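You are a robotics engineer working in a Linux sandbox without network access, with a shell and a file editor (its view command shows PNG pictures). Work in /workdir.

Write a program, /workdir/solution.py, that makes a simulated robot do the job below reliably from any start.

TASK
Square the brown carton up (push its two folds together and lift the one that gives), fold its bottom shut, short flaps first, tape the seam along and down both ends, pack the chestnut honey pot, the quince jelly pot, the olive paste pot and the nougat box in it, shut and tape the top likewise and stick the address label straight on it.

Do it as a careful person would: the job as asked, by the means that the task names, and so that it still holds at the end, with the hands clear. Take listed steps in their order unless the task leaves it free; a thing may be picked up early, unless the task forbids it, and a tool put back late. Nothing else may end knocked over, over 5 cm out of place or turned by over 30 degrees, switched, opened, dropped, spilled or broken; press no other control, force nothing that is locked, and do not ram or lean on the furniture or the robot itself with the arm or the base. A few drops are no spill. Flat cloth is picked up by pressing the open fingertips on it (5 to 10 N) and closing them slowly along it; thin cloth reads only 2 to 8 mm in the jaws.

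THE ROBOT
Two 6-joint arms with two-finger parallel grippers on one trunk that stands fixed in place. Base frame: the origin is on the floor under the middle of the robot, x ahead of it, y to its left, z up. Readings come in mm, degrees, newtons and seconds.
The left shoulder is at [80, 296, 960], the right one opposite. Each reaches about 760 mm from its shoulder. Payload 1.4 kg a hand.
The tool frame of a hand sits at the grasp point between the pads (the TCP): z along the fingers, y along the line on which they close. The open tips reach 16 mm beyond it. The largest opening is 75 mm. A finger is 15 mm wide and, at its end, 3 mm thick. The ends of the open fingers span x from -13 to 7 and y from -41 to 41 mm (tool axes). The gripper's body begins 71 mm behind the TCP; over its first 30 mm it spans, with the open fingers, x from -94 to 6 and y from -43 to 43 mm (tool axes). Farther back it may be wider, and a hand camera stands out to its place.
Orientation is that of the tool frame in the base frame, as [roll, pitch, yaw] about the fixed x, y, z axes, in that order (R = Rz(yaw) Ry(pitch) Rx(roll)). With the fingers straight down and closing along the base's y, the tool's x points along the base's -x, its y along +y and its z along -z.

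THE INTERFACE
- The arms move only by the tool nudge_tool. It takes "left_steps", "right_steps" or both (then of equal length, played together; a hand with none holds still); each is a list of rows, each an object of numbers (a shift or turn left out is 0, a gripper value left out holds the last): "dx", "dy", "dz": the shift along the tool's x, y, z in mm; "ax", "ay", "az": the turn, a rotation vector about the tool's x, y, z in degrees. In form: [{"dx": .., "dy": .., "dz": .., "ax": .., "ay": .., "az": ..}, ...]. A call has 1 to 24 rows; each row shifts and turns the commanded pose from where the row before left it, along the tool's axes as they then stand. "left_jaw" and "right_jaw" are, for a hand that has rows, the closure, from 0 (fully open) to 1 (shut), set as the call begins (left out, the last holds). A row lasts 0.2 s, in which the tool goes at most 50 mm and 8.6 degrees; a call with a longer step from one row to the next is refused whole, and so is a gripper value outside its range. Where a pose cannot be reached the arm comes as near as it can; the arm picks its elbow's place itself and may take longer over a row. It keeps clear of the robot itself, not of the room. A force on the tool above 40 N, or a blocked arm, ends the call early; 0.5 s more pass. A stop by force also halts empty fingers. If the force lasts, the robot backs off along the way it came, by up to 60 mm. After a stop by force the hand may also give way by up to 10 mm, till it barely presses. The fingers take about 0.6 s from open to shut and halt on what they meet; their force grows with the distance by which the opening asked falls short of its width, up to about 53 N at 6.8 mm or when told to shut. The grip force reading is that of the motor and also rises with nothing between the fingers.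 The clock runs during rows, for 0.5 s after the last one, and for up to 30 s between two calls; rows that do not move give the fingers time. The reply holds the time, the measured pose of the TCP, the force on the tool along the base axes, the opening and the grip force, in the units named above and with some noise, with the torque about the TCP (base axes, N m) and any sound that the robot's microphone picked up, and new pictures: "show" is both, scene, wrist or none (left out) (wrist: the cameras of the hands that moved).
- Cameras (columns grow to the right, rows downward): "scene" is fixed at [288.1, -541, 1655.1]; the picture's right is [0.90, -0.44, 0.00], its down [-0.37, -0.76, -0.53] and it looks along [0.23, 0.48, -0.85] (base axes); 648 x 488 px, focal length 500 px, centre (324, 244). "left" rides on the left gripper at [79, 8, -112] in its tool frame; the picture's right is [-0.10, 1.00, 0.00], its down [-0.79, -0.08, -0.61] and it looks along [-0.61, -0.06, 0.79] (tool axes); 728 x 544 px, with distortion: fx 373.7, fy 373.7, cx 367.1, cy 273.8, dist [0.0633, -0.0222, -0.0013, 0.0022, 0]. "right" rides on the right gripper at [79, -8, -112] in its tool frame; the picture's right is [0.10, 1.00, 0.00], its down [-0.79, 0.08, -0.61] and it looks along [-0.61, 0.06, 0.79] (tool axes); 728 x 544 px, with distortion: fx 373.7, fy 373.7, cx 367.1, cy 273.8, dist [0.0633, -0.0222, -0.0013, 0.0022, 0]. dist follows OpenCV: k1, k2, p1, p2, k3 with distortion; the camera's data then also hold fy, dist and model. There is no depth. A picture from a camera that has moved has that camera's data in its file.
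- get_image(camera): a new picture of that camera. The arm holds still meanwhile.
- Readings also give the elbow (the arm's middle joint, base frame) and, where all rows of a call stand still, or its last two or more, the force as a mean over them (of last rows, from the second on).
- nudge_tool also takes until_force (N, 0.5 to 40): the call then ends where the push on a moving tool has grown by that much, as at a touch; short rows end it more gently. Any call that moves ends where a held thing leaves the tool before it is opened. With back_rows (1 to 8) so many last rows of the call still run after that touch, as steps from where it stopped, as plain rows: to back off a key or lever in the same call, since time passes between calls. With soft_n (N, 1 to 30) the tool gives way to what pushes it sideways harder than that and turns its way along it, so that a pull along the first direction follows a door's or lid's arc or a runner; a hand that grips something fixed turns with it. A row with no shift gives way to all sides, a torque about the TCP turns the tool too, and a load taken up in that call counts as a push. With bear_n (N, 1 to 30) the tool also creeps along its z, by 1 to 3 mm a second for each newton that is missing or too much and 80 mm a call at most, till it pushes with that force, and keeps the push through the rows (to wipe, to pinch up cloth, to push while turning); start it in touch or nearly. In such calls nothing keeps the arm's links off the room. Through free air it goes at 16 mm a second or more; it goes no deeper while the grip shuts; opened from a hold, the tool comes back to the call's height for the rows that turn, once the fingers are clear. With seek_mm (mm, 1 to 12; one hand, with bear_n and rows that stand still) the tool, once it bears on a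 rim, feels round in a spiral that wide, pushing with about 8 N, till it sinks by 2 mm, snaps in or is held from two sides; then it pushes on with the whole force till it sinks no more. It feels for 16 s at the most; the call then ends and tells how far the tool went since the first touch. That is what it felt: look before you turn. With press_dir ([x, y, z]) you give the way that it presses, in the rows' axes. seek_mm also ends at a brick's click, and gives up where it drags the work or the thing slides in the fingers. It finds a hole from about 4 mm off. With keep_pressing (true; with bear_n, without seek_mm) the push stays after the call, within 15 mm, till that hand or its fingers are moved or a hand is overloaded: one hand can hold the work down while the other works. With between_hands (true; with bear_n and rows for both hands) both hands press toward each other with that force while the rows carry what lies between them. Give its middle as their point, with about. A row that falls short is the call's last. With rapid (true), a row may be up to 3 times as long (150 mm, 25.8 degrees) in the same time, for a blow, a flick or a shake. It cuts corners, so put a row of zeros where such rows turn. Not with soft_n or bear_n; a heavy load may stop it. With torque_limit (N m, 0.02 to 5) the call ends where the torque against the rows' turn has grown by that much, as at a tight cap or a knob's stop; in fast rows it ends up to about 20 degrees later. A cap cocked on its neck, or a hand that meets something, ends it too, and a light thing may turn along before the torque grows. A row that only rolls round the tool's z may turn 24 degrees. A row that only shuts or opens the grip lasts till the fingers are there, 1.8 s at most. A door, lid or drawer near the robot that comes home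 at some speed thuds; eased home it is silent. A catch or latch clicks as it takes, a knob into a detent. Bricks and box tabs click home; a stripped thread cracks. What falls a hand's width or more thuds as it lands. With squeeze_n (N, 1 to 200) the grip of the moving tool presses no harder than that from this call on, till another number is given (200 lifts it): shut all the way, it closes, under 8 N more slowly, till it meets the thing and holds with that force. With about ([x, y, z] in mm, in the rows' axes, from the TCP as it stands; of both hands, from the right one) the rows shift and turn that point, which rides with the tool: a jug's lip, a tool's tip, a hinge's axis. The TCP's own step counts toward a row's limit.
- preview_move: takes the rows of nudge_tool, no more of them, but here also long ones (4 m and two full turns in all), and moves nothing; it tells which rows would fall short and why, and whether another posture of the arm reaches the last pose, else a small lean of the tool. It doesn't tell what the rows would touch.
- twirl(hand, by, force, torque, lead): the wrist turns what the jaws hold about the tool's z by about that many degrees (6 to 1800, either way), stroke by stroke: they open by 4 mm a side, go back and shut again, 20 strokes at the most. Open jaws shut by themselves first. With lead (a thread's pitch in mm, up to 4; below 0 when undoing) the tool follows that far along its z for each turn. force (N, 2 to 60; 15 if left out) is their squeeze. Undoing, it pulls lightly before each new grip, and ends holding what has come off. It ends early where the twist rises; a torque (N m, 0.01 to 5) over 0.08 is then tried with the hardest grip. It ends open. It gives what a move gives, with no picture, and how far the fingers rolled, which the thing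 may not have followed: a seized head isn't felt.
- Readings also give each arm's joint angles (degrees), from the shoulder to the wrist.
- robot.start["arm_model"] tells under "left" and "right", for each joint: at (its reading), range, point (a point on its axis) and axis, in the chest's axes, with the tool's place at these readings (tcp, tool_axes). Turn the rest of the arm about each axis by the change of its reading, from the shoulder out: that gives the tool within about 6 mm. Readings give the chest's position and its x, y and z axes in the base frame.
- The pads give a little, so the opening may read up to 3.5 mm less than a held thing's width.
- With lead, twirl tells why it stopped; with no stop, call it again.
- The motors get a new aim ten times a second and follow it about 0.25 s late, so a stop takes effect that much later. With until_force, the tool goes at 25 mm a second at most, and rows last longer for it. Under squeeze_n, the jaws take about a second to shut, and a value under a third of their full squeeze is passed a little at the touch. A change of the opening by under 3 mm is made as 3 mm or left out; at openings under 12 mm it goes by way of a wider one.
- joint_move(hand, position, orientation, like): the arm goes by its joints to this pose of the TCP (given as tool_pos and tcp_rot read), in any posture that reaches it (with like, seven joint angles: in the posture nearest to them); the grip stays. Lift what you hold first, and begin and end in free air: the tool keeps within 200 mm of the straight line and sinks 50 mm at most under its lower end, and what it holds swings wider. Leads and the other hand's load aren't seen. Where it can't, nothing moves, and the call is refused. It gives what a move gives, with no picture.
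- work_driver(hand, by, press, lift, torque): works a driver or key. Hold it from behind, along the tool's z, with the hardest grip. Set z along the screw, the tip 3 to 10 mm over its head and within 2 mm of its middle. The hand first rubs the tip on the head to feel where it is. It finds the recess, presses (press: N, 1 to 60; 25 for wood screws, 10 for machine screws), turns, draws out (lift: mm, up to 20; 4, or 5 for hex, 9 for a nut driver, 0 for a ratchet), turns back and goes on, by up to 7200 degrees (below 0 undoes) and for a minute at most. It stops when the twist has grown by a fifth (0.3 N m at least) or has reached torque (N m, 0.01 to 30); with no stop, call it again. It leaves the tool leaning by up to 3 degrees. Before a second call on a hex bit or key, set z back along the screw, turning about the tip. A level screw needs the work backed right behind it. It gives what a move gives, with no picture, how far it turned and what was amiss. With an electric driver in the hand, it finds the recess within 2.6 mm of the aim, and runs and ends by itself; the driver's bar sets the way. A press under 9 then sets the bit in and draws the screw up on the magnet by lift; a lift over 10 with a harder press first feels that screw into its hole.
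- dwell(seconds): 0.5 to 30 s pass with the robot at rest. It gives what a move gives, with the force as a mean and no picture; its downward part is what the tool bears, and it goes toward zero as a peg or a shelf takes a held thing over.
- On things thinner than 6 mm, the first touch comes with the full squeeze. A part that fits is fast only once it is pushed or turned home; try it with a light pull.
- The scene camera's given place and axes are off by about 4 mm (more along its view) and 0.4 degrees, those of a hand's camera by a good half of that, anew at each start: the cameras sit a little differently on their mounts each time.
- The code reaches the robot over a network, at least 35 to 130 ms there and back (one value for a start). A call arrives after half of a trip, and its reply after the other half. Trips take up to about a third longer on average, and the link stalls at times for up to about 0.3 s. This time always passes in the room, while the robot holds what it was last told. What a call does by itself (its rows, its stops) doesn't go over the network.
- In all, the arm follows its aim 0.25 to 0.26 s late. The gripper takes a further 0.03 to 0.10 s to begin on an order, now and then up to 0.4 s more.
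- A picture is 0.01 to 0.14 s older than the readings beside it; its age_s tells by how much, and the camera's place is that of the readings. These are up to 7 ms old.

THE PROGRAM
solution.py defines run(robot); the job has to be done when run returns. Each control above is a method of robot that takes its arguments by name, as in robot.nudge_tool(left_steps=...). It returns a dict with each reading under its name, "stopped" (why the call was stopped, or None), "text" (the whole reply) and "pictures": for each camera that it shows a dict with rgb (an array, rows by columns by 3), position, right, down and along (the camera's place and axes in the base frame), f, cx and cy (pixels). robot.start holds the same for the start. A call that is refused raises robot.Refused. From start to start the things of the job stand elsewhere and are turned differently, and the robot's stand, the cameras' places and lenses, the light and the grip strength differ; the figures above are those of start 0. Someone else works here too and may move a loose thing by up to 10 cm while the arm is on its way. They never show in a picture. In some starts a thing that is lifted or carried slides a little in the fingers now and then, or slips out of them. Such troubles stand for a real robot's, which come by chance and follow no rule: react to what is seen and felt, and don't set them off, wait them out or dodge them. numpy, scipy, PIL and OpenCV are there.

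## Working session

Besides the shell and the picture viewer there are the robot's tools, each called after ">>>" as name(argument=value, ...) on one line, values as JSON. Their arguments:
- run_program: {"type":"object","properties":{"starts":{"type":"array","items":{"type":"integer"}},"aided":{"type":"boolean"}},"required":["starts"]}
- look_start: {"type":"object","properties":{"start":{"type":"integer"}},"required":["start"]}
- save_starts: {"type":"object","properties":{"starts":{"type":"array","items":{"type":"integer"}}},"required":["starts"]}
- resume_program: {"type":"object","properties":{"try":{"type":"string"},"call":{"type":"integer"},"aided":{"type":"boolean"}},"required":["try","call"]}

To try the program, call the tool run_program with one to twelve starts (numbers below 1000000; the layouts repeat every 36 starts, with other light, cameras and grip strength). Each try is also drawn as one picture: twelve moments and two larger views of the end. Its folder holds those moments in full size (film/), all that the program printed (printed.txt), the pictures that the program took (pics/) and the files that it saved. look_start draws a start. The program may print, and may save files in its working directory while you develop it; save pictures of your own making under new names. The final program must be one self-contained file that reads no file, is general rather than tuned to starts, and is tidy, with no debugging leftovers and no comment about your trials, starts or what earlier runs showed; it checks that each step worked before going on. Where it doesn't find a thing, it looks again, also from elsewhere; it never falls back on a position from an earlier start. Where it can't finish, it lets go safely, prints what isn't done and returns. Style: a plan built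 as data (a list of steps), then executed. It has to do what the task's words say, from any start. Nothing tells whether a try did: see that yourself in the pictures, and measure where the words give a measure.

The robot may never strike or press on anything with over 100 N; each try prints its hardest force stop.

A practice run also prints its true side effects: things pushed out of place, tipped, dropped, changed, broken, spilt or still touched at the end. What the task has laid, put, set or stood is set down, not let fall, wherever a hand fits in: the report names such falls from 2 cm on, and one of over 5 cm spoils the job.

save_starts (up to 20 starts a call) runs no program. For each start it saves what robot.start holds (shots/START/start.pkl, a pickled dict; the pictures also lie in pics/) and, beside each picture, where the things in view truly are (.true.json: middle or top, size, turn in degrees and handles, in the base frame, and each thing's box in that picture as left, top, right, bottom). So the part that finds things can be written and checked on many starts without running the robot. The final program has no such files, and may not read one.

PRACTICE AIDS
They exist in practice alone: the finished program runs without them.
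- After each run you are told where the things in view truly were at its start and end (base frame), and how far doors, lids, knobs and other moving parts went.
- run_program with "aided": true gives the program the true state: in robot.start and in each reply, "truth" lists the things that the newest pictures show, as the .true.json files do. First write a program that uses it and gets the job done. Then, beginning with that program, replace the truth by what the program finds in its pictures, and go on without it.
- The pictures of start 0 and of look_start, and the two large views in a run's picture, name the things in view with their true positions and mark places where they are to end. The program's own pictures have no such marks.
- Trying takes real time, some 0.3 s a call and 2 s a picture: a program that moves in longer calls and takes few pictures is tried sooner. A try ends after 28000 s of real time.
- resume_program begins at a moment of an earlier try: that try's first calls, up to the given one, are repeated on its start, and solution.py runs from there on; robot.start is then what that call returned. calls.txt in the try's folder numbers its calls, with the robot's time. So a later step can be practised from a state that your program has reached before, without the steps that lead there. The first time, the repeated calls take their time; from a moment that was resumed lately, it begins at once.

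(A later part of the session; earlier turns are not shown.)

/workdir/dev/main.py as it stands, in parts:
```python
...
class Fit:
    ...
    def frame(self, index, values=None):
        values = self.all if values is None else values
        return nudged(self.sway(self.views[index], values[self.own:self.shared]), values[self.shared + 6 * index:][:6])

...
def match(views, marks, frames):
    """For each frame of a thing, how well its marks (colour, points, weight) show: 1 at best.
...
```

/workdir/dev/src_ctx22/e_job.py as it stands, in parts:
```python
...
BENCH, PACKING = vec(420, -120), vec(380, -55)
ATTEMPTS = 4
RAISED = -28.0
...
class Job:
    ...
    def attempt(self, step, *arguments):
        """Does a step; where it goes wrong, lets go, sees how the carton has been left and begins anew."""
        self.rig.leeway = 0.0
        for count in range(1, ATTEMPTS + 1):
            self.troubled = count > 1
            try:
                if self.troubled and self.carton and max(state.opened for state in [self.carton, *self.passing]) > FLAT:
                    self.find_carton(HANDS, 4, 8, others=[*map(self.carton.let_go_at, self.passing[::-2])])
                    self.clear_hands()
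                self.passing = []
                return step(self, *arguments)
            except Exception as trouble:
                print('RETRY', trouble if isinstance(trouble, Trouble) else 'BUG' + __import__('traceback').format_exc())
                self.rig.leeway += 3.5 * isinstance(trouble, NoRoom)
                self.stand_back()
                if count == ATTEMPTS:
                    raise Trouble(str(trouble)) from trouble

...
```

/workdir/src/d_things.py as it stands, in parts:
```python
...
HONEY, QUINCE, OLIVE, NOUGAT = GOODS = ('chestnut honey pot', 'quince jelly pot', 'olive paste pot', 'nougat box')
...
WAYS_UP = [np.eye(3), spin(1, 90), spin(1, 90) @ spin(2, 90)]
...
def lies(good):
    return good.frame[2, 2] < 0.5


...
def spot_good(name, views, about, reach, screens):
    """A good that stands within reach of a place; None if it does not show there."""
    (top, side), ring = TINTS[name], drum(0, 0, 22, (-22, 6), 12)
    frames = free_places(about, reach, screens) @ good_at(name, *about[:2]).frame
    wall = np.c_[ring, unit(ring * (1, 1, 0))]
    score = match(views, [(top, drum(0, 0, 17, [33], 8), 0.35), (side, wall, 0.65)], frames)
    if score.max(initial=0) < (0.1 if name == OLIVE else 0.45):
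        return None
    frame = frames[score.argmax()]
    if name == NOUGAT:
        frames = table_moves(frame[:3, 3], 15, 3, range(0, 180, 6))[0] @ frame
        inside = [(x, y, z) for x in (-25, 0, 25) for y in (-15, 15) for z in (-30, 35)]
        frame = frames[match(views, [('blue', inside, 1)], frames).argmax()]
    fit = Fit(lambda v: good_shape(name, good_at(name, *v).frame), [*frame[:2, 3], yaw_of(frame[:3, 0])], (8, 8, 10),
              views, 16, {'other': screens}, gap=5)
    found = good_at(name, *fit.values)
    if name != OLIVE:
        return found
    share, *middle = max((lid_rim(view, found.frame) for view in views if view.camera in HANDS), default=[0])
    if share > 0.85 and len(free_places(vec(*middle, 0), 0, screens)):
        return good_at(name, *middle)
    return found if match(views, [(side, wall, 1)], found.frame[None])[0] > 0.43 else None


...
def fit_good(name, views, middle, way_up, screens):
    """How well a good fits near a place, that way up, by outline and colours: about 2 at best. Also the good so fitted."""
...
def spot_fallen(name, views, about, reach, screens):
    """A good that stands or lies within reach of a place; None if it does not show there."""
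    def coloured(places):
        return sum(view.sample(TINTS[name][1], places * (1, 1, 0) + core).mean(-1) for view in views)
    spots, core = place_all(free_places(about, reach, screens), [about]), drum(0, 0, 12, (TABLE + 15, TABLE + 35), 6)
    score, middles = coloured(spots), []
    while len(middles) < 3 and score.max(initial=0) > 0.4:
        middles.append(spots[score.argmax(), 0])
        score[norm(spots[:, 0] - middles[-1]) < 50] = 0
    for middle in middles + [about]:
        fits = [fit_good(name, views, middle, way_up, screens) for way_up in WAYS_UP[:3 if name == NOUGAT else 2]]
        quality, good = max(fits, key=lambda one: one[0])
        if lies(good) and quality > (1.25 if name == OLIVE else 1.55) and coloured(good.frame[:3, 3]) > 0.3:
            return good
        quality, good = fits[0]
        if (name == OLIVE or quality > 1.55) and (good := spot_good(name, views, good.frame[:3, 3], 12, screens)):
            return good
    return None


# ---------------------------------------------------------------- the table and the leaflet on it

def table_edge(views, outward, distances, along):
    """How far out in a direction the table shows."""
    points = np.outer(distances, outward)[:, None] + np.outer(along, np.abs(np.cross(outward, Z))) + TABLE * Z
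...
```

View /workdir/v/m.png

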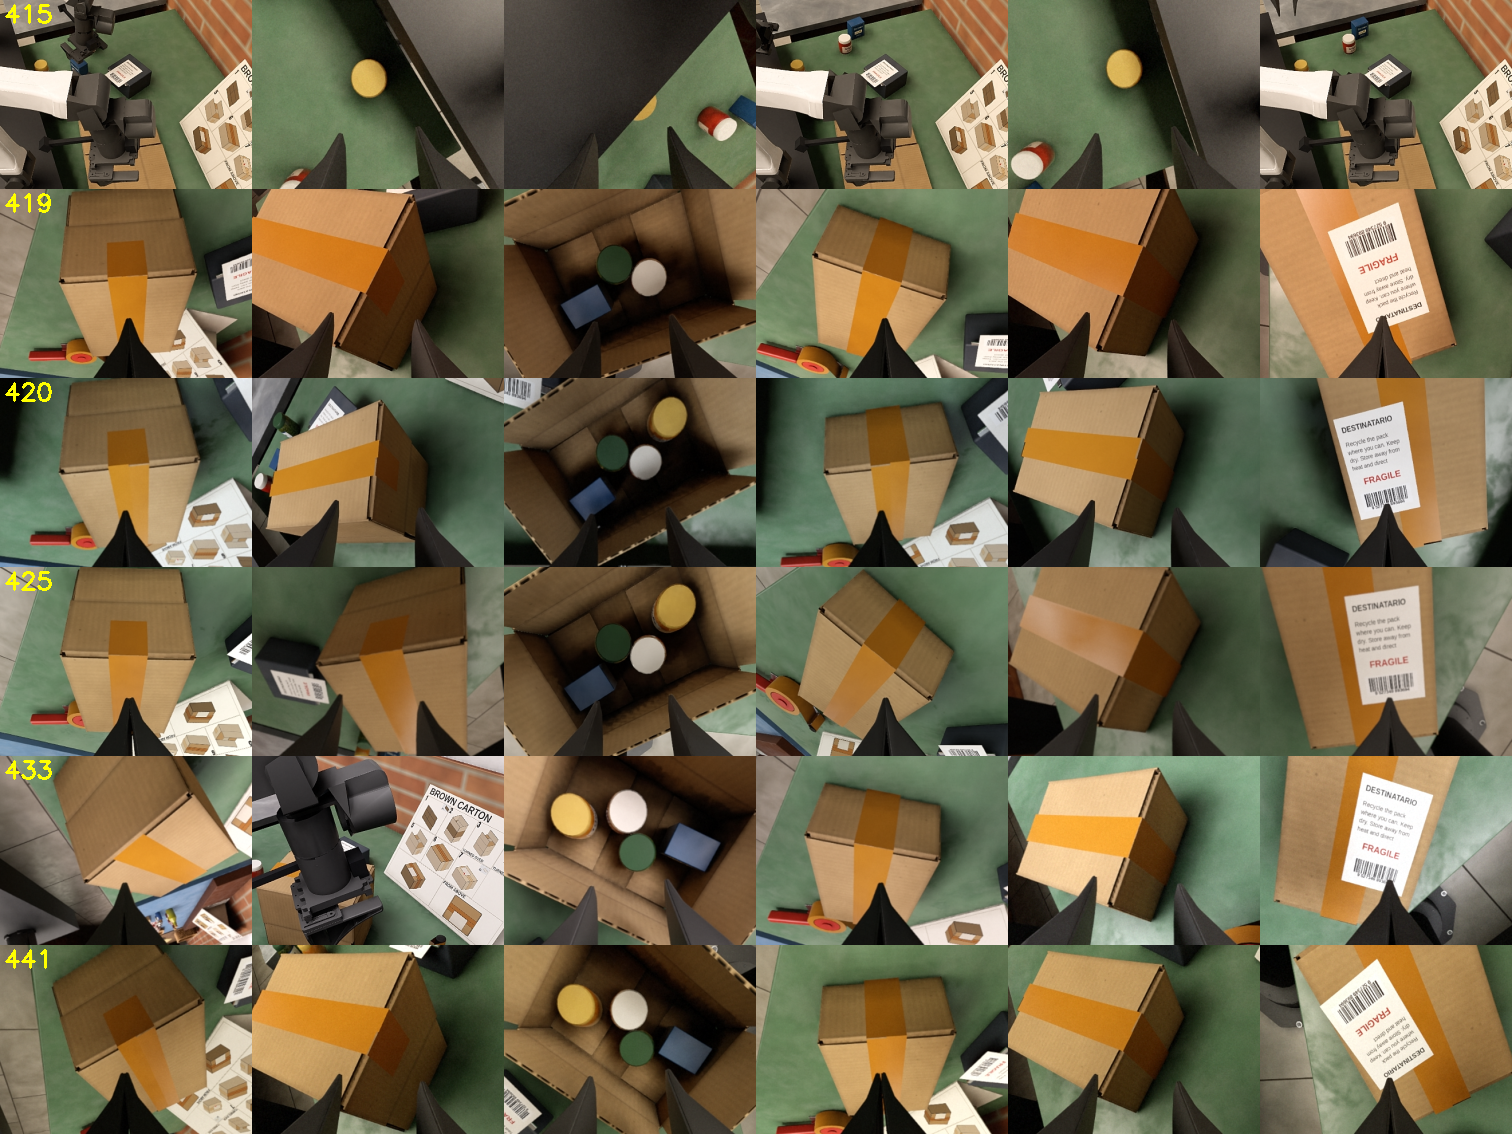

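```bash
cd /workdir && python - <<'E'
p='src/d_things.py'; s=open(p).read()
def sub(a,b):
    global s
    assert s.count(a)==1,a
    s=s.replace(a,b)
sub("    return found if match(views, [(side, wall, 1)], found.frame[None])[0] > 0.43 else None\n","    print('   way]', share, score.max(), match(views, [(side, wall, 1)], found.frame[None])[0])\n    return found if score.max() > 0.45 and match(views, [(side, wall, 1)], found.frame[None])[0] > 0.43 else None\n")
a=s.index('    for middle in middles + [about]:'); b=s.index('# ---------------------------------------------------------------- the table and the leaflet')
s=s[:a]+'''    for middle in middles + [about]:
        for way_up in WAYS_UP[:3 if name == NOUGAT else 2]:
            quality, good = fit_good(name, views, middle, way_up, screens)
            if not lies(good):
                good = (name == OLIVE or quality > 1.55) and spot_good(name, views, good.frame[:3, 3], 12, screens)
            elif quality < (1.25 if name == OLIVE else 1.55) or coloured(good.frame[:3, 3]) < 0.3:
                continue
            if good and quality > best[0]:
                best = quality, good
        if best[0] > 1.7:
            break
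    return best[1]


'''+s[b:]
sub("    score, middles = coloured(spots), []\n","    score, middles, best = coloured(spots), [], (0, None)\n")
open(p,'w').write(s)
p='src/e_job.py'; s=open(p).read()
sub("ATTEMPTS = 4","ATTEMPTS = 6")
sub("self.rig.leeway += 3.5 * isinstance(trouble, NoRoom)","self.rig.leeway = min(self.rig.leeway + 3.5 * isinstance(trouble, NoRoom), 10.5)")
open(p,'w').write(s)
E
grep -n ATTEMPTS src/*.py; python dev/build.py; cd dev; sed -i "s/' '.join(l.split('\]',1)\[1\] for l in out.getvalue().split('\\\\n') if l)/__import__('re').sub(r'(\\\\.\\\\d\\\\d)\\\\d+',r'\\\\1','|'.join(l.split(']',1)[1] for l in out.getvalue().split('\\\\n') if l))/" t28.py; (R=12[12] OPENBLAS_NUM_THREADS=1 python t28.py 'olive' > /tmp/a.txt &  R=12[59] OPENBLAS_NUM_THREADS=1 python t28.py ' '; wait); cat /tmp/a.txt
```

```text
src/e_job.py:25:ATTEMPTS = 6
src/e_job.py:67:        for count in range(1, ATTEMPTS + 1):
src/e_job.py:79:                if count == ATTEMPTS:
start350/sf_102 oli 4 200 90 (90, array([-4., -4.]), -179)  1.25| 1.64| 1.21| 0.81 0.15 0.05| 1.27| 1.03| 1.41 10.4
start415/sf_81 qui 4 200 0 (0, array([-2.,  2.]), '')  2.18| 1.29 3.4
start415/sf_104 oli 4 200 0 (0, array([-3.,  1.]), '')  1.04| 1.02| 1.02| 0.60 0.39 0.50| 1.03| 0.97| 1.04| 1.09| 0.79 13.6
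start415/sf_3 oli 3 150 0 (0, array([-5.,  2.]), '')  0.91| 0.72 0.39 0.39| 0.81| 0.77| 0.81 0.31 0.14| 0.76| 0.82| 0.83| 0.91| 0.83 10.4
start415/sf_4 oli 4 200 0 (0, array([-5.,  2.]), '')  0.9| 0.72 0.39 0.39| 0.73| 0.89| 0.69 0.39 0.31| 0.8| 0.79| 0.77| 0.86| 0.77 12.9
start415/sf_5 oli 5 250 0 (0, array([-6.,  0.]), '')  1.07| 1.06| 0.84| 0.67 0.39 0.39| 0.84| 0.78| 0.78| 0.99| 0.78 15.6
start415/sf_419 che 3 150 0 (0, array([-1., -0.]), '')  1.21| 1.42| 1.05| 0.98| 1.93| 1.42 7.4
start336/sf_266 oli 3 150 0 (0, array([-0., -5.]), '')  1.08| 0.93| 1.11| 0.77 5.0
start350/sf_194 oli 3 150 90 (90, array([-3., -3.]), -180)  1.12| 1.39| 1.14| 1.39 5.3
start350/sf_205 oli 3 150 90 (90, array([-4., -3.]), -178)  1.2| 1.4| 1.2| 1.4 5.4
start350/sf_220 oli 3 150 90 (90, array([-4., -2.]), 177)  1.17| 1.37| 1.15| 1.37 5.4
start350/sf_237 oli 3 150 90 (90, array([-4., -3.]), -178)  1.21| 1.38| 1.17| 1.38 5.0
start350/sf_252 oli 3 150 90 (90, array([-5., -2.]), 175)  1.16| 1.39| 1.16| 1.39 5.0
start332/sf_136 oli 3 150 0 (0, array([-7.,  4.]), '')  1.1| 0.77| 1.07| 0.73 5.0
start350/sf_226 oli 3 150 90 (90, array([-6., -4.]), 176)  1.19| 1.45| 1.16| 1.26| 1.19| 1.45 7.7
```

```bash
cd /workdir && sed -i "/print('   way\]', share/d" src/d_things.py && python dev/build.py && python dev/final.py && cp solution.py dev/solution_126.py && cp -r src dev/src_126 && python -c "import solution"
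```

```text
unused attr lift
2852 lines; longest 130 ; over 130: 0
```

>>> run_program(starts=[408,409,410,411,412,413])

```text
start 408: the program ran to its end; ended at 1722 s after 904 calls; force stops 0; side effects: none; picture: runs/126_start408/film.png
truly, at the start (base frame, mm): brown carton middle [422.0, -163.0, 722.0], turned -104.0 degrees; chestnut honey pot middle [319.0, 197.0, 753.0], turned -34.0 degrees; brown carton inside top [379.0, -152.0, 803.0], turned -104.0 degrees; quince jelly pot middle [464.0, 57.0, 753.0], turned 112.0 degrees; olive paste pot middle [332.0, 16.0, 753.0], turned -167.0 degrees; nougat box middle [420.0, 153.0, 755.0], turned 18.0 degrees; address label middle [582.0, 71.0, 795.0], turned -107.0 degrees; brown carton left bottom flap middle [344.0, -113.0, 728.0], turned to 0.0 degrees (shut 90.0, open 0.0); brown carton front bottom flap middle [333.0, -141.0, 722.0], turned to 0.0 degrees (shut 90.0, open 0.0); brown carton left wall middle [429.0, -134.0, 728.0], turned to 2.0 degrees (shut 90.0, open 0.0); brown carton back bottom flap middle [295.0, -296.0, 731.0], turned to 0.0 degrees (shut 90.0, open 0.0); brown carton back wall middle [383.0, -318.0, 731.0], turned to 178.0 degrees (shut 90.0, open 0.0); brown carton right bottom flap middle [291.0, -326.0, 725.0], turned to -0.0 degrees (shut 90.0, open 0.0); label feeder middle [607.0, 63.0, 757.0], turned -107.0 degrees; brown carton left top flap middle [514.0, -155.0, 728.0], turned to 0.0 degrees (shut 90.0, open 0.0); brown carton right wall middle [376.0, -348.0, 725.0], turned to 2.0 degrees (shut 90.0, open 0.0)
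truly, at the end (base frame, mm): brown carton middle [358.0, -166.0, 772.0], turned 122.0 degrees; address label middle [448.0, -104.0, 825.0], turned -146.0 degrees; brown carton front top flap middle [393.0, -145.0, 823.0], turned to 90.1 degrees (shut 90.0, open 0.0); brown carton left top flap middle [463.0, -182.0, 819.0], turned to 90.0 degrees (shut 90.0, open 0.0); brown carton left wall middle [486.0, -215.0, 772.0], turned to 87.8 degrees (shut 90.0, open 0.0); red tape gun middle [457.0, -547.0, 749.0], turned -13.0 degrees; brown carton back top flap middle [460.0, -96.0, 823.0], turned to 90.3 degrees (shut 90.0, open 0.0)
truly, parts that move: brown carton left bottom flap turns from 90 (shut) to 0 (open) degrees: 0 at the start, -1.1 to 99.3 on the way, 89.7 at the end; brown carton front bottom flap turns from 90 (shut) to 0 (open) degrees: 0 at the start, -2.9 to 90.3 on the way, 90 at the end; brown carton left wall turns from 90 (shut) to 0 (open) degrees: 2 at the start, 2 to 132.3 on the way, 87.8 at the end; brown carton back bottom flap turns from 90 (shut) to 0 (open) degrees: 0 at the start, -57.7 to 90.3 on the way, 90 at the end; brown carton back wall turns from 90 (shut) to 0 (open) degrees: 178 at the start, 47.7 to 178 on the way, 92.2 at the end; brown carton right bottom flap turns from 90 (shut) to 0 (open) degrees: -0 at the start, -14.1 to 99.6 on the way, 89.7 at the end; brown carton left top flap turns from 90 (shut) to 0 (open) degrees: 0 at the start, -28.7 to 97.3 on the way, 90 at the end; brown carton right wall turns from 90 (shut) to 0 (open) degrees: 2 at the start, 2 to 132.3 on the way, 87.8 at the end
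The carton is packed, taped and labelled.

start 409: the program ran to its end; ended at 1685 s after 888 calls; force stops 0; side effects: none; picture: runs/126_start409/film.png
truly, at the start (base frame, mm): brown carton middle [399.0, -224.0, 722.0], turned -101.0 degrees; chestnut honey pot middle [366.0, -6.0, 753.0], turned -16.0 degrees; brown carton inside top [356.0, -215.0, 803.0], turned -101.0 degrees; quince jelly pot middle [385.0, 82.0, 753.0], turned 166.0 degrees; olive paste pot middle [391.0, 177.0, 753.0], turned -12.0 degrees; nougat box middle [553.0, 198.0, 755.0], turned -94.0 degrees; address label middle [573.0, 63.0, 795.0], turned -117.0 degrees; brown carton left bottom flap middle [319.0, -178.0, 728.0], turned to 0.0 degrees (shut 90.0, open 0.0); brown carton front bottom flap middle [310.0, -206.0, 722.0], turned to 0.0 degrees (shut 90.0, open 0.0); brown carton left wall middle [405.0, -194.0, 728.0], turned to 2.0 degrees (shut 90.0, open 0.0); brown carton left top flap middle [491.0, -211.0, 728.0], turned to 0.0 degrees (shut 90.0, open 0.0); brown carton back bottom flap middle [279.0, -363.0, 731.0], turned to 0.0 degrees (shut 90.0, open 0.0); brown carton front top flap middle [489.0, -242.0, 722.0], turned to 0.0 degrees (shut 90.0, open 0.0); brown carton back wall middle [369.0, -381.0, 731.0], turned to 178.0 degrees (shut 90.0, open 0.0); brown carton right bottom flap middle [277.0, -393.0, 725.0], turned to -0.0 degrees (shut 90.0, open 0.0); brown carton right wall middle [363.0, -411.0, 725.0], turned to 2.0 degrees (shut 90.0, open 0.0)
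truly, at the end (base frame, mm): brown carton middle [340.0, -174.0, 772.0], turned 121.0 degrees; address label middle [374.0, -148.0, 825.0], turned -150.0 degrees; brown carton front top flap middle [375.0, -153.0, 823.0], turned to 90.2 degrees (shut 90.0, open 0.0); brown carton left top flap middle [447.0, -192.0, 819.0], turned to 89.9 degrees (shut 90.0, open 0.0); brown carton left wall middle [468.0, -227.0, 772.0], turned to 89.9 degrees (shut 90.0, open 0.0); brown carton back top flap middle [445.0, -110.0, 823.0], turned to 90.1 degrees (shut 90.0, open 0.0); brown carton right top flap middle [373.0, -71.0, 819.0], turned to 89.9 degrees (shut 90.0, open 0.0); brown carton front bottom flap middle [375.0, -153.0, 722.0], turned to 90.0 degrees (shut 90.0, open 0.0); red tape gun middle [453.0, -594.0, 749.0], turned 21.0 degrees; brown carton right wall middle [352.0, -36.0, 772.0], turned to 89.9 degrees (shut 90.0, open 0.0); brown carton right bottom flap middle [373.0, -71.0, 725.0], turned to 89.7 degrees (shut 90.0, open 0.0); brown carton back wall middle [480.0, -89.0, 772.0], turned to 90.1 degrees (shut 90.0, open 0.0)
truly, parts that move: brown carton left bottom flap turns from 90 (shut) to 0 (open) degrees: 0 at the start, 0 to 98.1 on the way, 89.7 at the end; brown carton front bottom flap turns from 90 (shut) to 0 (open) degrees: 0 at the start, -2.9 to 90.3 on the way, 90 at the end; brown carton left wall turns from 90 (shut) to 0 (open) degrees: 2 at the start, 2 to 128.7 on the way, 89.9 at the end; brown carton left top flap turns from 90 (shut) to 0 (open) degrees: 0 at the start, -27.4 to 96.9 on the way, 89.9 at the end; brown carton back bottom flap turns from 90 (shut) to 0 (open) degrees: 0 at the start, -42.6 to 90.3 on the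 way, 90 at the end; brown carton front top flap turns from 90 (shut) to 0 (open) degrees: 0 at the start, -1.4 to 90.3 on the way, 90.2 at the end; brown carton back wall turns from 90 (shut) to 0 (open) degrees: 178 at the start, 51.3 to 178 on the way, 90.1 at the end; brown carton right bottom flap turns from 90 (shut) to 0 (open) degrees: -0 at the start, -10.3 to 98.8 on the way, 89.7 at the end
The carton is packed, taped and labelled.

start 410: the program ran to its end; ended at 1712 s after 892 calls; force stops 0; side effects: none; picture: runs/126_start410/film.png
truly, at the start (base frame, mm): brown carton middle [443.0, -60.0, 722.0], turned -94.0 degrees; chestnut honey pot middle [357.0, 109.0, 753.0], turned 103.0 degrees; brown carton inside top [399.0, -57.0, 803.0], turned -94.0 degrees; quince jelly pot middle [325.0, 215.0, 753.0], turned -20.0 degrees; olive paste pot middle [468.0, 110.0, 753.0], turned 87.0 degrees; nougat box middle [519.0, 302.0, 755.0], turned 145.0 degrees; address label middle [592.0, 172.0, 795.0], turned -98.0 degrees; brown carton front bottom flap middle [352.0, -54.0, 722.0], turned to 0.0 degrees (shut 90.0, open 0.0); brown carton left bottom flap middle [358.0, -24.0, 728.0], turned to 0.0 degrees (shut 90.0, open 0.0); brown carton back bottom flap middle [341.0, -213.0, 731.0], turned to 0.0 degrees (shut 90.0, open 0.0); brown carton left wall middle [446.0, -30.0, 728.0], turned to 2.0 degrees (shut 90.0, open 0.0); brown carton right bottom flap middle [342.0, -244.0, 725.0], turned to -0.0 degrees (shut 90.0, open 0.0); brown carton back wall middle [432.0, -220.0, 731.0], turned to 178.0 degrees (shut 90.0, open 0.0); brown carton right wall middle [430.0, -250.0, 725.0], turned to 2.0 degrees (shut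 90.0, open 0.0); brown carton left top flap middle [533.0, -37.0, 728.0], turned to 0.0 degrees (shut 90.0, open 0.0); brown carton front top flap middle [535.0, -67.0, 722.0], turned to 0.0 degrees (shut 90.0, open 0.0)
truly, at the end (base frame, mm): brown carton middle [351.0, -160.0, 772.0], turned 122.0 degrees; address label middle [393.0, -129.0, 825.0], turned -146.0 degrees; brown carton front top flap middle [385.0, -138.0, 823.0], turned to 90.2 degrees (shut 90.0, open 0.0); red tape gun middle [464.0, -447.0, 749.0], turned 21.0 degrees; brown carton left top flap middle [458.0, -176.0, 819.0], turned to 89.9 degrees (shut 90.0, open 0.0); brown carton left wall middle [480.0, -211.0, 772.0], turned to 89.8 degrees (shut 90.0, open 0.0); brown carton back top flap middle [455.0, -94.0, 823.0], turned to 90.1 degrees (shut 90.0, open 0.0); brown carton front bottom flap middle [385.0, -138.0, 722.0], turned to 90.0 degrees (shut 90.0, open 0.0)
truly, parts that move: brown carton front bottom flap turns from 90 (shut) to 0 (open) degrees: 0 at the start, -3.2 to 90.3 on the way, 90 at the end; brown carton left bottom flap turns from 90 (shut) to 0 (open) degrees: 0 at the start, -0.9 to 97.2 on the way, 89.7 at the end; brown carton back bottom flap turns from 90 (shut) to 0 (open) degrees: 0 at the start, -55 to 90.3 on the way, 90 at the end; brown carton left wall turns from 90 (shut) to 0 (open) degrees: 2 at the start, 2 to 130 on the way, 89.8 at the end; brown carton right bottom flap turns from 90 (shut) to 0 (open) degrees: -0 at the start, -11.2 to 97.9 on the way, 89.7 at the end; brown carton back wall turns from 90 (shut) to 0 (open) degrees: 178 at the start, 50 to 178 on the way, 90.2 at the end; brown carton right wall turns from 90 (shut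) to 0 (open) degrees: 2 at the start, 2 to 130 on the way, 89.8 at the end; brown carton left top flap turns from 90 (shut) to 0 (open) degrees: 0 at the start, -28.3 to 96.2 on the way, 89.9 at the end
The carton is packed, taped and labelled.

start 411: the program ran to its end; ended at 1700 s after 920 calls; force stops 1, the hardest at 48 N; side effects: none; picture: runs/126_start411/film.png
truly, at the start (base frame, mm): brown carton middle [401.0, -194.0, 722.0], turned -8.0 degrees; chestnut honey pot middle [467.0, 214.0, 753.0], turned 167.0 degrees; brown carton inside top [395.0, -238.0, 803.0], turned -8.0 degrees; quince jelly pot middle [451.0, 137.0, 753.0], turned -82.0 degrees; olive paste pot middle [319.0, 56.0, 753.0], turned 89.0 degrees; nougat box middle [392.0, -14.0, 755.0], turned 11.0 degrees; address label middle [557.0, 90.0, 795.0], turned -83.0 degrees; brown carton left bottom flap middle [359.0, -277.0, 728.0], turned to 0.0 degrees (shut 90.0, open 0.0); brown carton left wall middle [371.0, -190.0, 728.0], turned to 2.0 degrees (shut 90.0, open 0.0); brown carton front bottom flap middle [388.0, -285.0, 722.0], turned to 0.0 degrees (shut 90.0, open 0.0); brown carton left top flap middle [384.0, -103.0, 728.0], turned to 0.0 degrees (shut 90.0, open 0.0); brown carton front top flap middle [414.0, -104.0, 722.0], turned to 0.0 degrees (shut 90.0, open 0.0); brown carton back bottom flap middle [547.0, -307.0, 731.0], turned to 0.0 degrees (shut 90.0, open 0.0); brown carton back wall middle [559.0, -217.0, 731.0], turned to 178.0 degrees (shut 90.0, open 0.0); brown carton back top flap middle [572.0, -126.0, 731.0], turned to 0.0 degrees (shut 90.0, open 0.0); brown carton right top flap middle [602.0, -134.0, 725.0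], turned to -0.0 degrees (shut 90.0, open 0.0)
truly, at the end (base frame, mm): brown carton middle [365.0, -170.0, 772.0], turned 123.0 degrees; address label middle [457.0, -103.0, 825.0], turned -148.0 degrees; brown carton front top flap middle [399.0, -148.0, 823.0], turned to 90.2 degrees (shut 90.0, open 0.0); brown carton left top flap middle [472.0, -185.0, 819.0], turned to 90.0 degrees (shut 90.0, open 0.0); red tape gun middle [458.0, -536.0, 749.0], turned -10.0 degrees; brown carton left wall middle [495.0, -219.0, 772.0], turned to 89.8 degrees (shut 90.0, open 0.0); brown carton right top flap middle [395.0, -65.0, 819.0], turned to 90.0 degrees (shut 90.0, open 0.0); brown carton front bottom flap middle [399.0, -148.0, 722.0], turned to 90.0 degrees (shut 90.0, open 0.0); brown carton back top flap middle [468.0, -103.0, 823.0], turned to 90.3 degrees (shut 90.0, open 0.0)
truly, parts that move: brown carton left bottom flap turns from 90 (shut) to 0 (open) degrees: 0 at the start, -1.1 to 99.8 on the way, 89.7 at the end; brown carton left wall turns from 90 (shut) to 0 (open) degrees: 2 at the start, 2 to 132.1 on the way, 89.8 at the end; brown carton front bottom flap turns from 90 (shut) to 0 (open) degrees: 0 at the start, -0.8 to 90.3 on the way, 90 at the end; brown carton left top flap turns from 90 (shut) to 0 (open) degrees: 0 at the start, -28.3 to 98.1 on the way, 90 at the end; brown carton front top flap turns from 90 (shut) to 0 (open) degrees: 0 at the start, -1.7 to 90.3 on the way, 90.2 at the end; brown carton back bottom flap turns from 90 (shut) to 0 (open) degrees: 0 at the start, -47 to 90.3 on the way, 90 at the end; brown carton back wall turns from 90 (shut) to 0 (open) degrees: 178 at the start, 47.9 to 178 on the way, 90.2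 at the end; brown carton back top flap turns from 90 (shut) to 0 (open) degrees: 0 at the start, -7.4 to 90.3 on the way, 90.3 at the end
The carton is packed, taped and labelled.

start 412: the program ran to its end; ended at 2056 s after 1085 calls; force stops 0; side effects: none; picture: runs/126_start412/film.png
truly, at the start (base frame, mm): brown carton middle [395.0, -80.0, 722.0], turned -90.0 degrees; chestnut honey pot middle [267.0, 96.0, 753.0], turned -60.0 degrees; brown carton inside top [350.0, -80.0, 803.0], turned -90.0 degrees; quince jelly pot middle [233.0, 205.0, 753.0], turned 171.0 degrees; olive paste pot middle [434.0, 72.0, 753.0], turned 92.0 degrees; nougat box middle [309.0, 282.0, 755.0], turned -22.0 degrees; address label middle [510.0, 140.0, 795.0], turned -90.0 degrees; brown carton left bottom flap middle [308.0, -50.0, 728.0], turned to 0.0 degrees (shut 90.0, open 0.0); brown carton front bottom flap middle [304.0, -80.0, 722.0], turned to 0.0 degrees (shut 90.0, open 0.0); brown carton left wall middle [395.0, -50.0, 728.0], turned to 2.0 degrees (shut 90.0, open 0.0); brown carton back bottom flap middle [304.0, -240.0, 731.0], turned to 0.0 degrees (shut 90.0, open 0.0); label feeder middle [536.0, 140.0, 757.0], turned -90.0 degrees; brown carton right bottom flap middle [308.0, -270.0, 725.0], turned to -0.0 degrees (shut 90.0, open 0.0); brown carton back wall middle [395.0, -240.0, 731.0], turned to 178.0 degrees (shut 90.0, open 0.0); brown carton left top flap middle [482.0, -50.0, 728.0], turned to 0.0 degrees (shut 90.0, open 0.0); brown carton front top flap middle [486.0, -80.0, 722.0], turned to 0.0 degrees (shut 90.0, open 0.0)
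truly, at the end (base frame, mm): brown carton middle [352.0, -172.0, 772.0], turned 122.0 degrees; chestnut honey pot middle [479.0, -184.0, 760.0], turned 15.0 degrees; quince jelly pot middle [418.0, -154.0, 759.0], turned -171.0 degrees; olive paste pot middle [429.0, -101.0, 759.0], turned -165.0 degrees; address label middle [510.0, 140.0, 795.0], turned -90.0 degrees; brown carton front top flap middle [354.0, -171.0, 864.0], turned to 2.8 degrees (shut 90.0, open 0.0); red tape gun middle [407.0, -449.0, 749.0], turned 34.0 degrees; brown carton left top flap middle [460.0, -189.0, 821.0], turned to 87.3 degrees (shut 90.0, open 0.0); brown carton left wall middle [482.0, -223.0, 772.0], turned to 90.2 degrees (shut 90.0, open 0.0); brown carton back top flap middle [465.0, -102.0, 849.0], turned to 50.5 degrees (shut 90.0, open 0.0); brown carton right top flap middle [384.0, -68.0, 821.0], turned to 87.0 degrees (shut 90.0, open 0.0); brown carton front bottom flap middle [387.0, -150.0, 722.0], turned to 90.0 degrees (shut 90.0, open 0.0); brown carton left bottom flap middle [460.0, -189.0, 725.0], turned to 89.7 degrees (shut 90.0, open 0.0); brown carton right wall middle [362.0, -34.0, 772.0], turned to 90.2 degrees (shut 90.0, open 0.0); brown carton right bottom flap middle [384.0, -68.0, 725.0], turned to 89.7 degrees (shut 90.0, open 0.0); brown carton back bottom flap middle [457.0, -107.0, 722.0], turned to 90.0 degrees (shut 90.0, open 0.0)
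truly, parts that move: brown carton left bottom flap turns from 90 (shut) to 0 (open) degrees: 0 at the start, -0.1 to 97.2 on the way, 89.7 at the end; brown carton front bottom flap turns from 90 (shut) to 0 (open) degrees: 0 at the start, -2.5 to 90.3 on the way, 90 at the end; brown carton left wall turns from 90 (shut) to 0 (open) degrees: 2 at the start, 2 to 133 on the way, 90.2 at the end; brown carton back bottom flap turns from 90 (shut) to 0 (open) degrees: 0 at the start, -60.8 to 90.3 on the way, 90 at the end; brown carton right bottom flap turns from 90 (shut) to 0 (open) degrees: -0 at the start, -13.8 to 98.1 on the way, 89.7 at the end; brown carton back wall turns from 90 (shut) to 0 (open) degrees: 178 at the start, 47 to 178 on the way, 89.8 at the end; brown carton left top flap turns from 90 (shut) to 0 (open) degrees: 0 at the start, -27.9 to 97.9 on the way, 87.3 at the end; brown carton front top flap turns from 90 (shut) to 0 (open) degrees: 0 at the start, -0.6 to 23.2 on the way, 2.8 at the end
Stopped: the tape does not take. Not done: tape its top; stick the label on; see that the label is on; lay the gun back; take the hands clear

start 413: the program ran to its end; ended at 1675 s after 910 calls; force stops 0; side effects: none; picture: runs/126_start413/film.png
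truly, at the start (base frame, mm): brown carton middle [471.0, -125.0, 722.0], turned -85.0 degrees; chestnut honey pot middle [264.0, 69.0, 753.0], turned 90.0 degrees; brown carton inside top [427.0, -129.0, 803.0], turned -85.0 degrees; quince jelly pot middle [351.0, 48.0, 753.0], turned 109.0 degrees; olive paste pot middle [434.0, 50.0, 753.0], turned 91.0 degrees; nougat box middle [321.0, 197.0, 755.0], turned -134.0 degrees; address label middle [557.0, 117.0, 795.0], turned -120.0 degrees; brown carton front bottom flap middle [380.0, -134.0, 722.0], turned to 0.0 degrees (shut 90.0, open 0.0); brown carton left bottom flap middle [382.0, -103.0, 728.0], turned to 0.0 degrees (shut 90.0, open 0.0); brown carton back bottom flap middle [395.0, -293.0, 731.0], turned to 0.0 degrees (shut 90.0, open 0.0); brown carton left wall middle [469.0, -95.0, 728.0], turned to 2.0 degrees (shut 90.0, open 0.0); brown carton back wall middle [486.0, -284.0, 731.0], turned to 178.0 degrees (shut 90.0, open 0.0); brown carton left top flap middle [556.0, -87.0, 728.0], turned to 0.0 degrees (shut 90.0, open 0.0); brown carton front top flap middle [562.0, -117.0, 722.0], turned to 0.0 degrees (shut 90.0, open 0.0); brown carton back top flap middle [577.0, -276.0, 731.0], turned to 0.0 degrees (shut 90.0, open 0.0); label feeder middle [579.0, 104.0, 757.0], turned -120.0 degrees
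truly, at the end (base frame, mm): brown carton middle [350.0, -168.0, 772.0], turned 121.0 degrees; address label middle [389.0, -140.0, 825.0], turned -148.0 degrees; red tape gun middle [412.0, -491.0, 749.0], turned 24.0 degrees; brown carton front top flap middle [385.0, -147.0, 823.0], turned to 90.3 degrees (shut 90.0, open 0.0); brown carton left top flap middle [457.0, -186.0, 819.0], turned to 90.0 degrees (shut 90.0, open 0.0); brown carton left wall middle [478.0, -221.0, 772.0], turned to 89.9 degrees (shut 90.0, open 0.0); brown carton back top flap middle [456.0, -104.0, 823.0], turned to 90.2 degrees (shut 90.0, open 0.0); brown carton right top flap middle [384.0, -65.0, 819.0], turned to 90.0 degrees (shut 90.0, open 0.0); brown carton front bottom flap middle [385.0, -147.0, 722.0], turned to 90.0 degrees (shut 90.0, open 0.0); brown carton right wall middle [363.0, -30.0, 772.0], turned to 89.9 degrees (shut 90.0, open 0.0)
truly, parts that move: brown carton front bottom flap turns from 90 (shut) to 0 (open) degrees: 0 at the start, -1 to 90.3 on the way, 90 at the end; brown carton left bottom flap turns from 90 (shut) to 0 (open) degrees: 0 at the start, -1.1 to 98.6 on the way, 89.7 at the end; brown carton back bottom flap turns from 90 (shut) to 0 (open) degrees: 0 at the start, -40.8 to 90.3 on the way, 90 at the end; brown carton left wall turns from 90 (shut) to 0 (open) degrees: 2 at the start, 2 to 132.6 on the way, 89.9 at the end; brown carton back wall turns from 90 (shut) to 0 (open) degrees: 178 at the start, 47.4 to 178 on the way, 90.1 at the end; brown carton left top flap turns from 90 (shut) to 0 (open) degrees: 0 at the start, -27.4 to 97.8 on the way, 90 at the end; brown carton front top flap turns from 90 (shut) to 0 (open)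 degrees: 0 at the start, 0 to 90.3 on the way, 90.3 at the end; brown carton back top flap turns from 90 (shut) to 0 (open) degrees: 0 at the start, -7.4 to 90.3 on the way, 90.2 at the end
The carton is packed, taped and labelled.
```

```bash
cd /workdir; sed -n 95,200p src/g_flaps.py; ls runs/126_start412/pics | grep png | sed 's/.png//' | sort -n | awk -F_ '$1>640' | tr '\n' ' '
```

```text
        _, right, far, _ = self.sides()
        states = self.folding(end, {right: 97}, start=carton)
        with self.rig.keeping_free([carton.folded(end, {far: angle}).flap(end, far) for angle in (20, 40, 60, 80)]):
            return states, self.pick(RIGHT, states, self.pushes(states, end, right, (70, 72), (15, 55), -FAR, 75), 75, skip)

    def lean_left_flap(self, end):
        left = self.sides()[0]
        if self.carton.flaps[end, left] < 18:
            self.spread_long_flaps(end, -2 if self.troubled else 2.5)
            self.lean_flap(end, left)
            self.let_go(RIGHT)
            self.find_carton([RIGHT], shear=4, flaps=3)
        if self.carton.flaps[end, left] < 18:
            raise Trouble('the short flap does not go in')

    def spread_long_flaps(self, end, most):
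        """Bends the long flaps out if they lean in by more than an angle, so that the short ones pass between them."""
        for wall in self.sides()[2:]:
            if self.carton.flaps[end, wall] > most:
                states = self.folding(end, {wall: -20}, {wall: -8})
                self.let_go(first_possible(lambda hand: self.bend(states, end, {hand: wall}) or hand, (RIGHT, LEFT)))
                self.clear_hands()

    def fold_short_flaps(self, end):
        """Folds both short flaps down and leans the far long one over them, which keeps them there."""
        rig, (left, right, far, _) = self.rig, self.sides()
        if self.carton.flaps[end, far] > 22:
            return self.keep(self.carton.folded(end, {left: 86, right: 86}))
        if self.carton.flaps[end, right] < 18:
            self.lean_flap(end, right)
            self.find_carton([LEFT], shear=3, flaps=3, reach=30)
        else:
            self.bring_to(self.bench)
            self.keep(self.carton.folded(end, {left: 25, right: 25}))
        HOOK(self, 'locked')
        states = self.folding(end, {left: 99})
        later = rig.joints(RIGHT, self.span_flaps(end, states[-1], ['other'])[1])
        with rig.keeping_free([Balls(*rig[RIGHT].balls(later[[0, 2, 4, -1]], 75))]):
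            way = self.pick(LEFT, states, self.pushes(states, end, left, (33, 37), (-55, 55), FAR))
        self.follow({LEFT: way}, {LEFT: 0}, states[-1], 0)
        self.release(RIGHT)
        self.find_carton([RIGHT], shear=2, flaps=4, reach=30)
        HOOK(self, 'shortL')
        states, way = self.span_flaps(end, self.carton)
        self.follow({RIGHT: way}, {RIGHT: 75}, states[-1])
        rig.back_off(LEFT, 40)
        self.keep(self.carton.folded(end, {left: 95}))
        HOOK(self, 'shorts')
        try:
            self.find_carton([LEFT], shear=2, flaps=2, reach=40)
            self.lean_long_flap(end, far)
        finally:
            rig.move({RIGHT: way[-2::-1]}, step=14)
        self.keep(self.carton.folded(end, {left: 86, right: 86}))
        rig.park(RIGHT)
        self.let_go(LEFT)
        self.find_carton([LEFT], shear=2, flaps=4)
        if self.carton.flaps[end, far] < 22:
            raise Trouble('the long flap does not stay over the short ones')

    def fold_long_flaps(self, end):
        far, near = self.sides()[2:]
        self.bring_to(self.bench)
        if end == BOTTOM and self.carton.flaps[end, near] < 22:
            self.lean_long_flap(end, near)
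            self.let_go(LEFT)
            self.find_carton([LEFT], shear=2, flaps=4)
        HOOK(self, 'long')
        self.crease(end)
        if self.carton.flaps[end, [far, near]].min() < 38:
            raise Trouble('the long flaps spring back too far')

    def lean_long_flap(self, end, wall):
        """The left hand takes a long flap by its corner, bends it as far as there is room and keeps hold."""
        def bend(angle):
            states = self.folding(end, {wall: angle}) + [self.carton.folded(end, {wall: 0.6 * angle})]
            self.bend(states, end, {LEFT: wall}, SEAM)
        first_possible(bend, (70, 63, 57, 52, 47))

    def crease(self, end):
        """Presses both long flaps right down, so that they spring back less; an upright one waits for the other."""
        rig, (far, near) = self.rig, self.sides()[2:]
        states = self.folding(end, {far: 89} | ({near: 89} if self.carton.flaps[end, near] > 18 else {}), {near: 89})
        top = pose(self.carton.frame[:3, 3] + HINGE[FRONT] * Z, axes(Z, SEAM))
        rig.grip(LEFT, 0)
        with rig.keeping_free([block((-300, -30), (-200, 200), (100, 400), top)]):
            left = self.pick(LEFT, states, self.pushes(states, end, far, (65, 60), (0, 15), SEAM), skip=['other'])
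        right = self.pick(RIGHT, states, self.pushes(states, end, near, (65, 60), (-15, 0), SEAM),
                          other=rig[LEFT].reach(left)[0])
        self.follow({LEFT: left, RIGHT: right}, {LEFT: 0, RIGHT: 0}, self.carton.folded(end, {far: 48, near: 48}))
        rig.robot.dwell(seconds=8)
        rig.move({LEFT: left[-2::-1], RIGHT: right[-2::-1]}, step=14)
        rig.park(LEFT)
        self.find_carton([RIGHT], shear=1, flaps=4, reach=30)

    # ---- turning over

    def clasps(self, path, wall, spot, count=3000):
        """Ways for shut fingertips to press on a wall and go with the carton, beginning and ending clear; and their cost.

        The spot is given in the carton's axes, from the wall's middle. The hand may tip less than the carton,
        which then swings on the fingertips by its own weight.
        """
        random, frames = self.rig.random, np.array([state.boxes()[wall].frame for state in path])
        own_axes = frames[0, :3, :3].T @ path[0].frame[:3, :3]
        around, slant, lag = random.uniform((0, 25, 0), (360, 72, 0.7), (count, 1, 3)).T[..., None].swapaxes(1, 2)
656_scene 658_right 672_scene 674_right 685_scene 687_left 701_scene 703_right 715_scene 717_left 733_scene 735_left 758_scene 760_right 762_right 780_scene 782_right 783_scene 785_right 787_right 794_right 803_right 838_scene 840_left 842_right 845_scene 847_right 854_right 863_right 898_scene 900_left 902_right 905_scene 907_right 914_right 923_right 958_scene 960_left 962_right 965_scene 967_right 974_right 983_right 1018_scene 1020_left 1022_right 1025_scene 1027_right 1034_right 1043_right 1077_scene 1079_left 1081_right 1084_scene 1086_right 1093_right 1102_right 
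```

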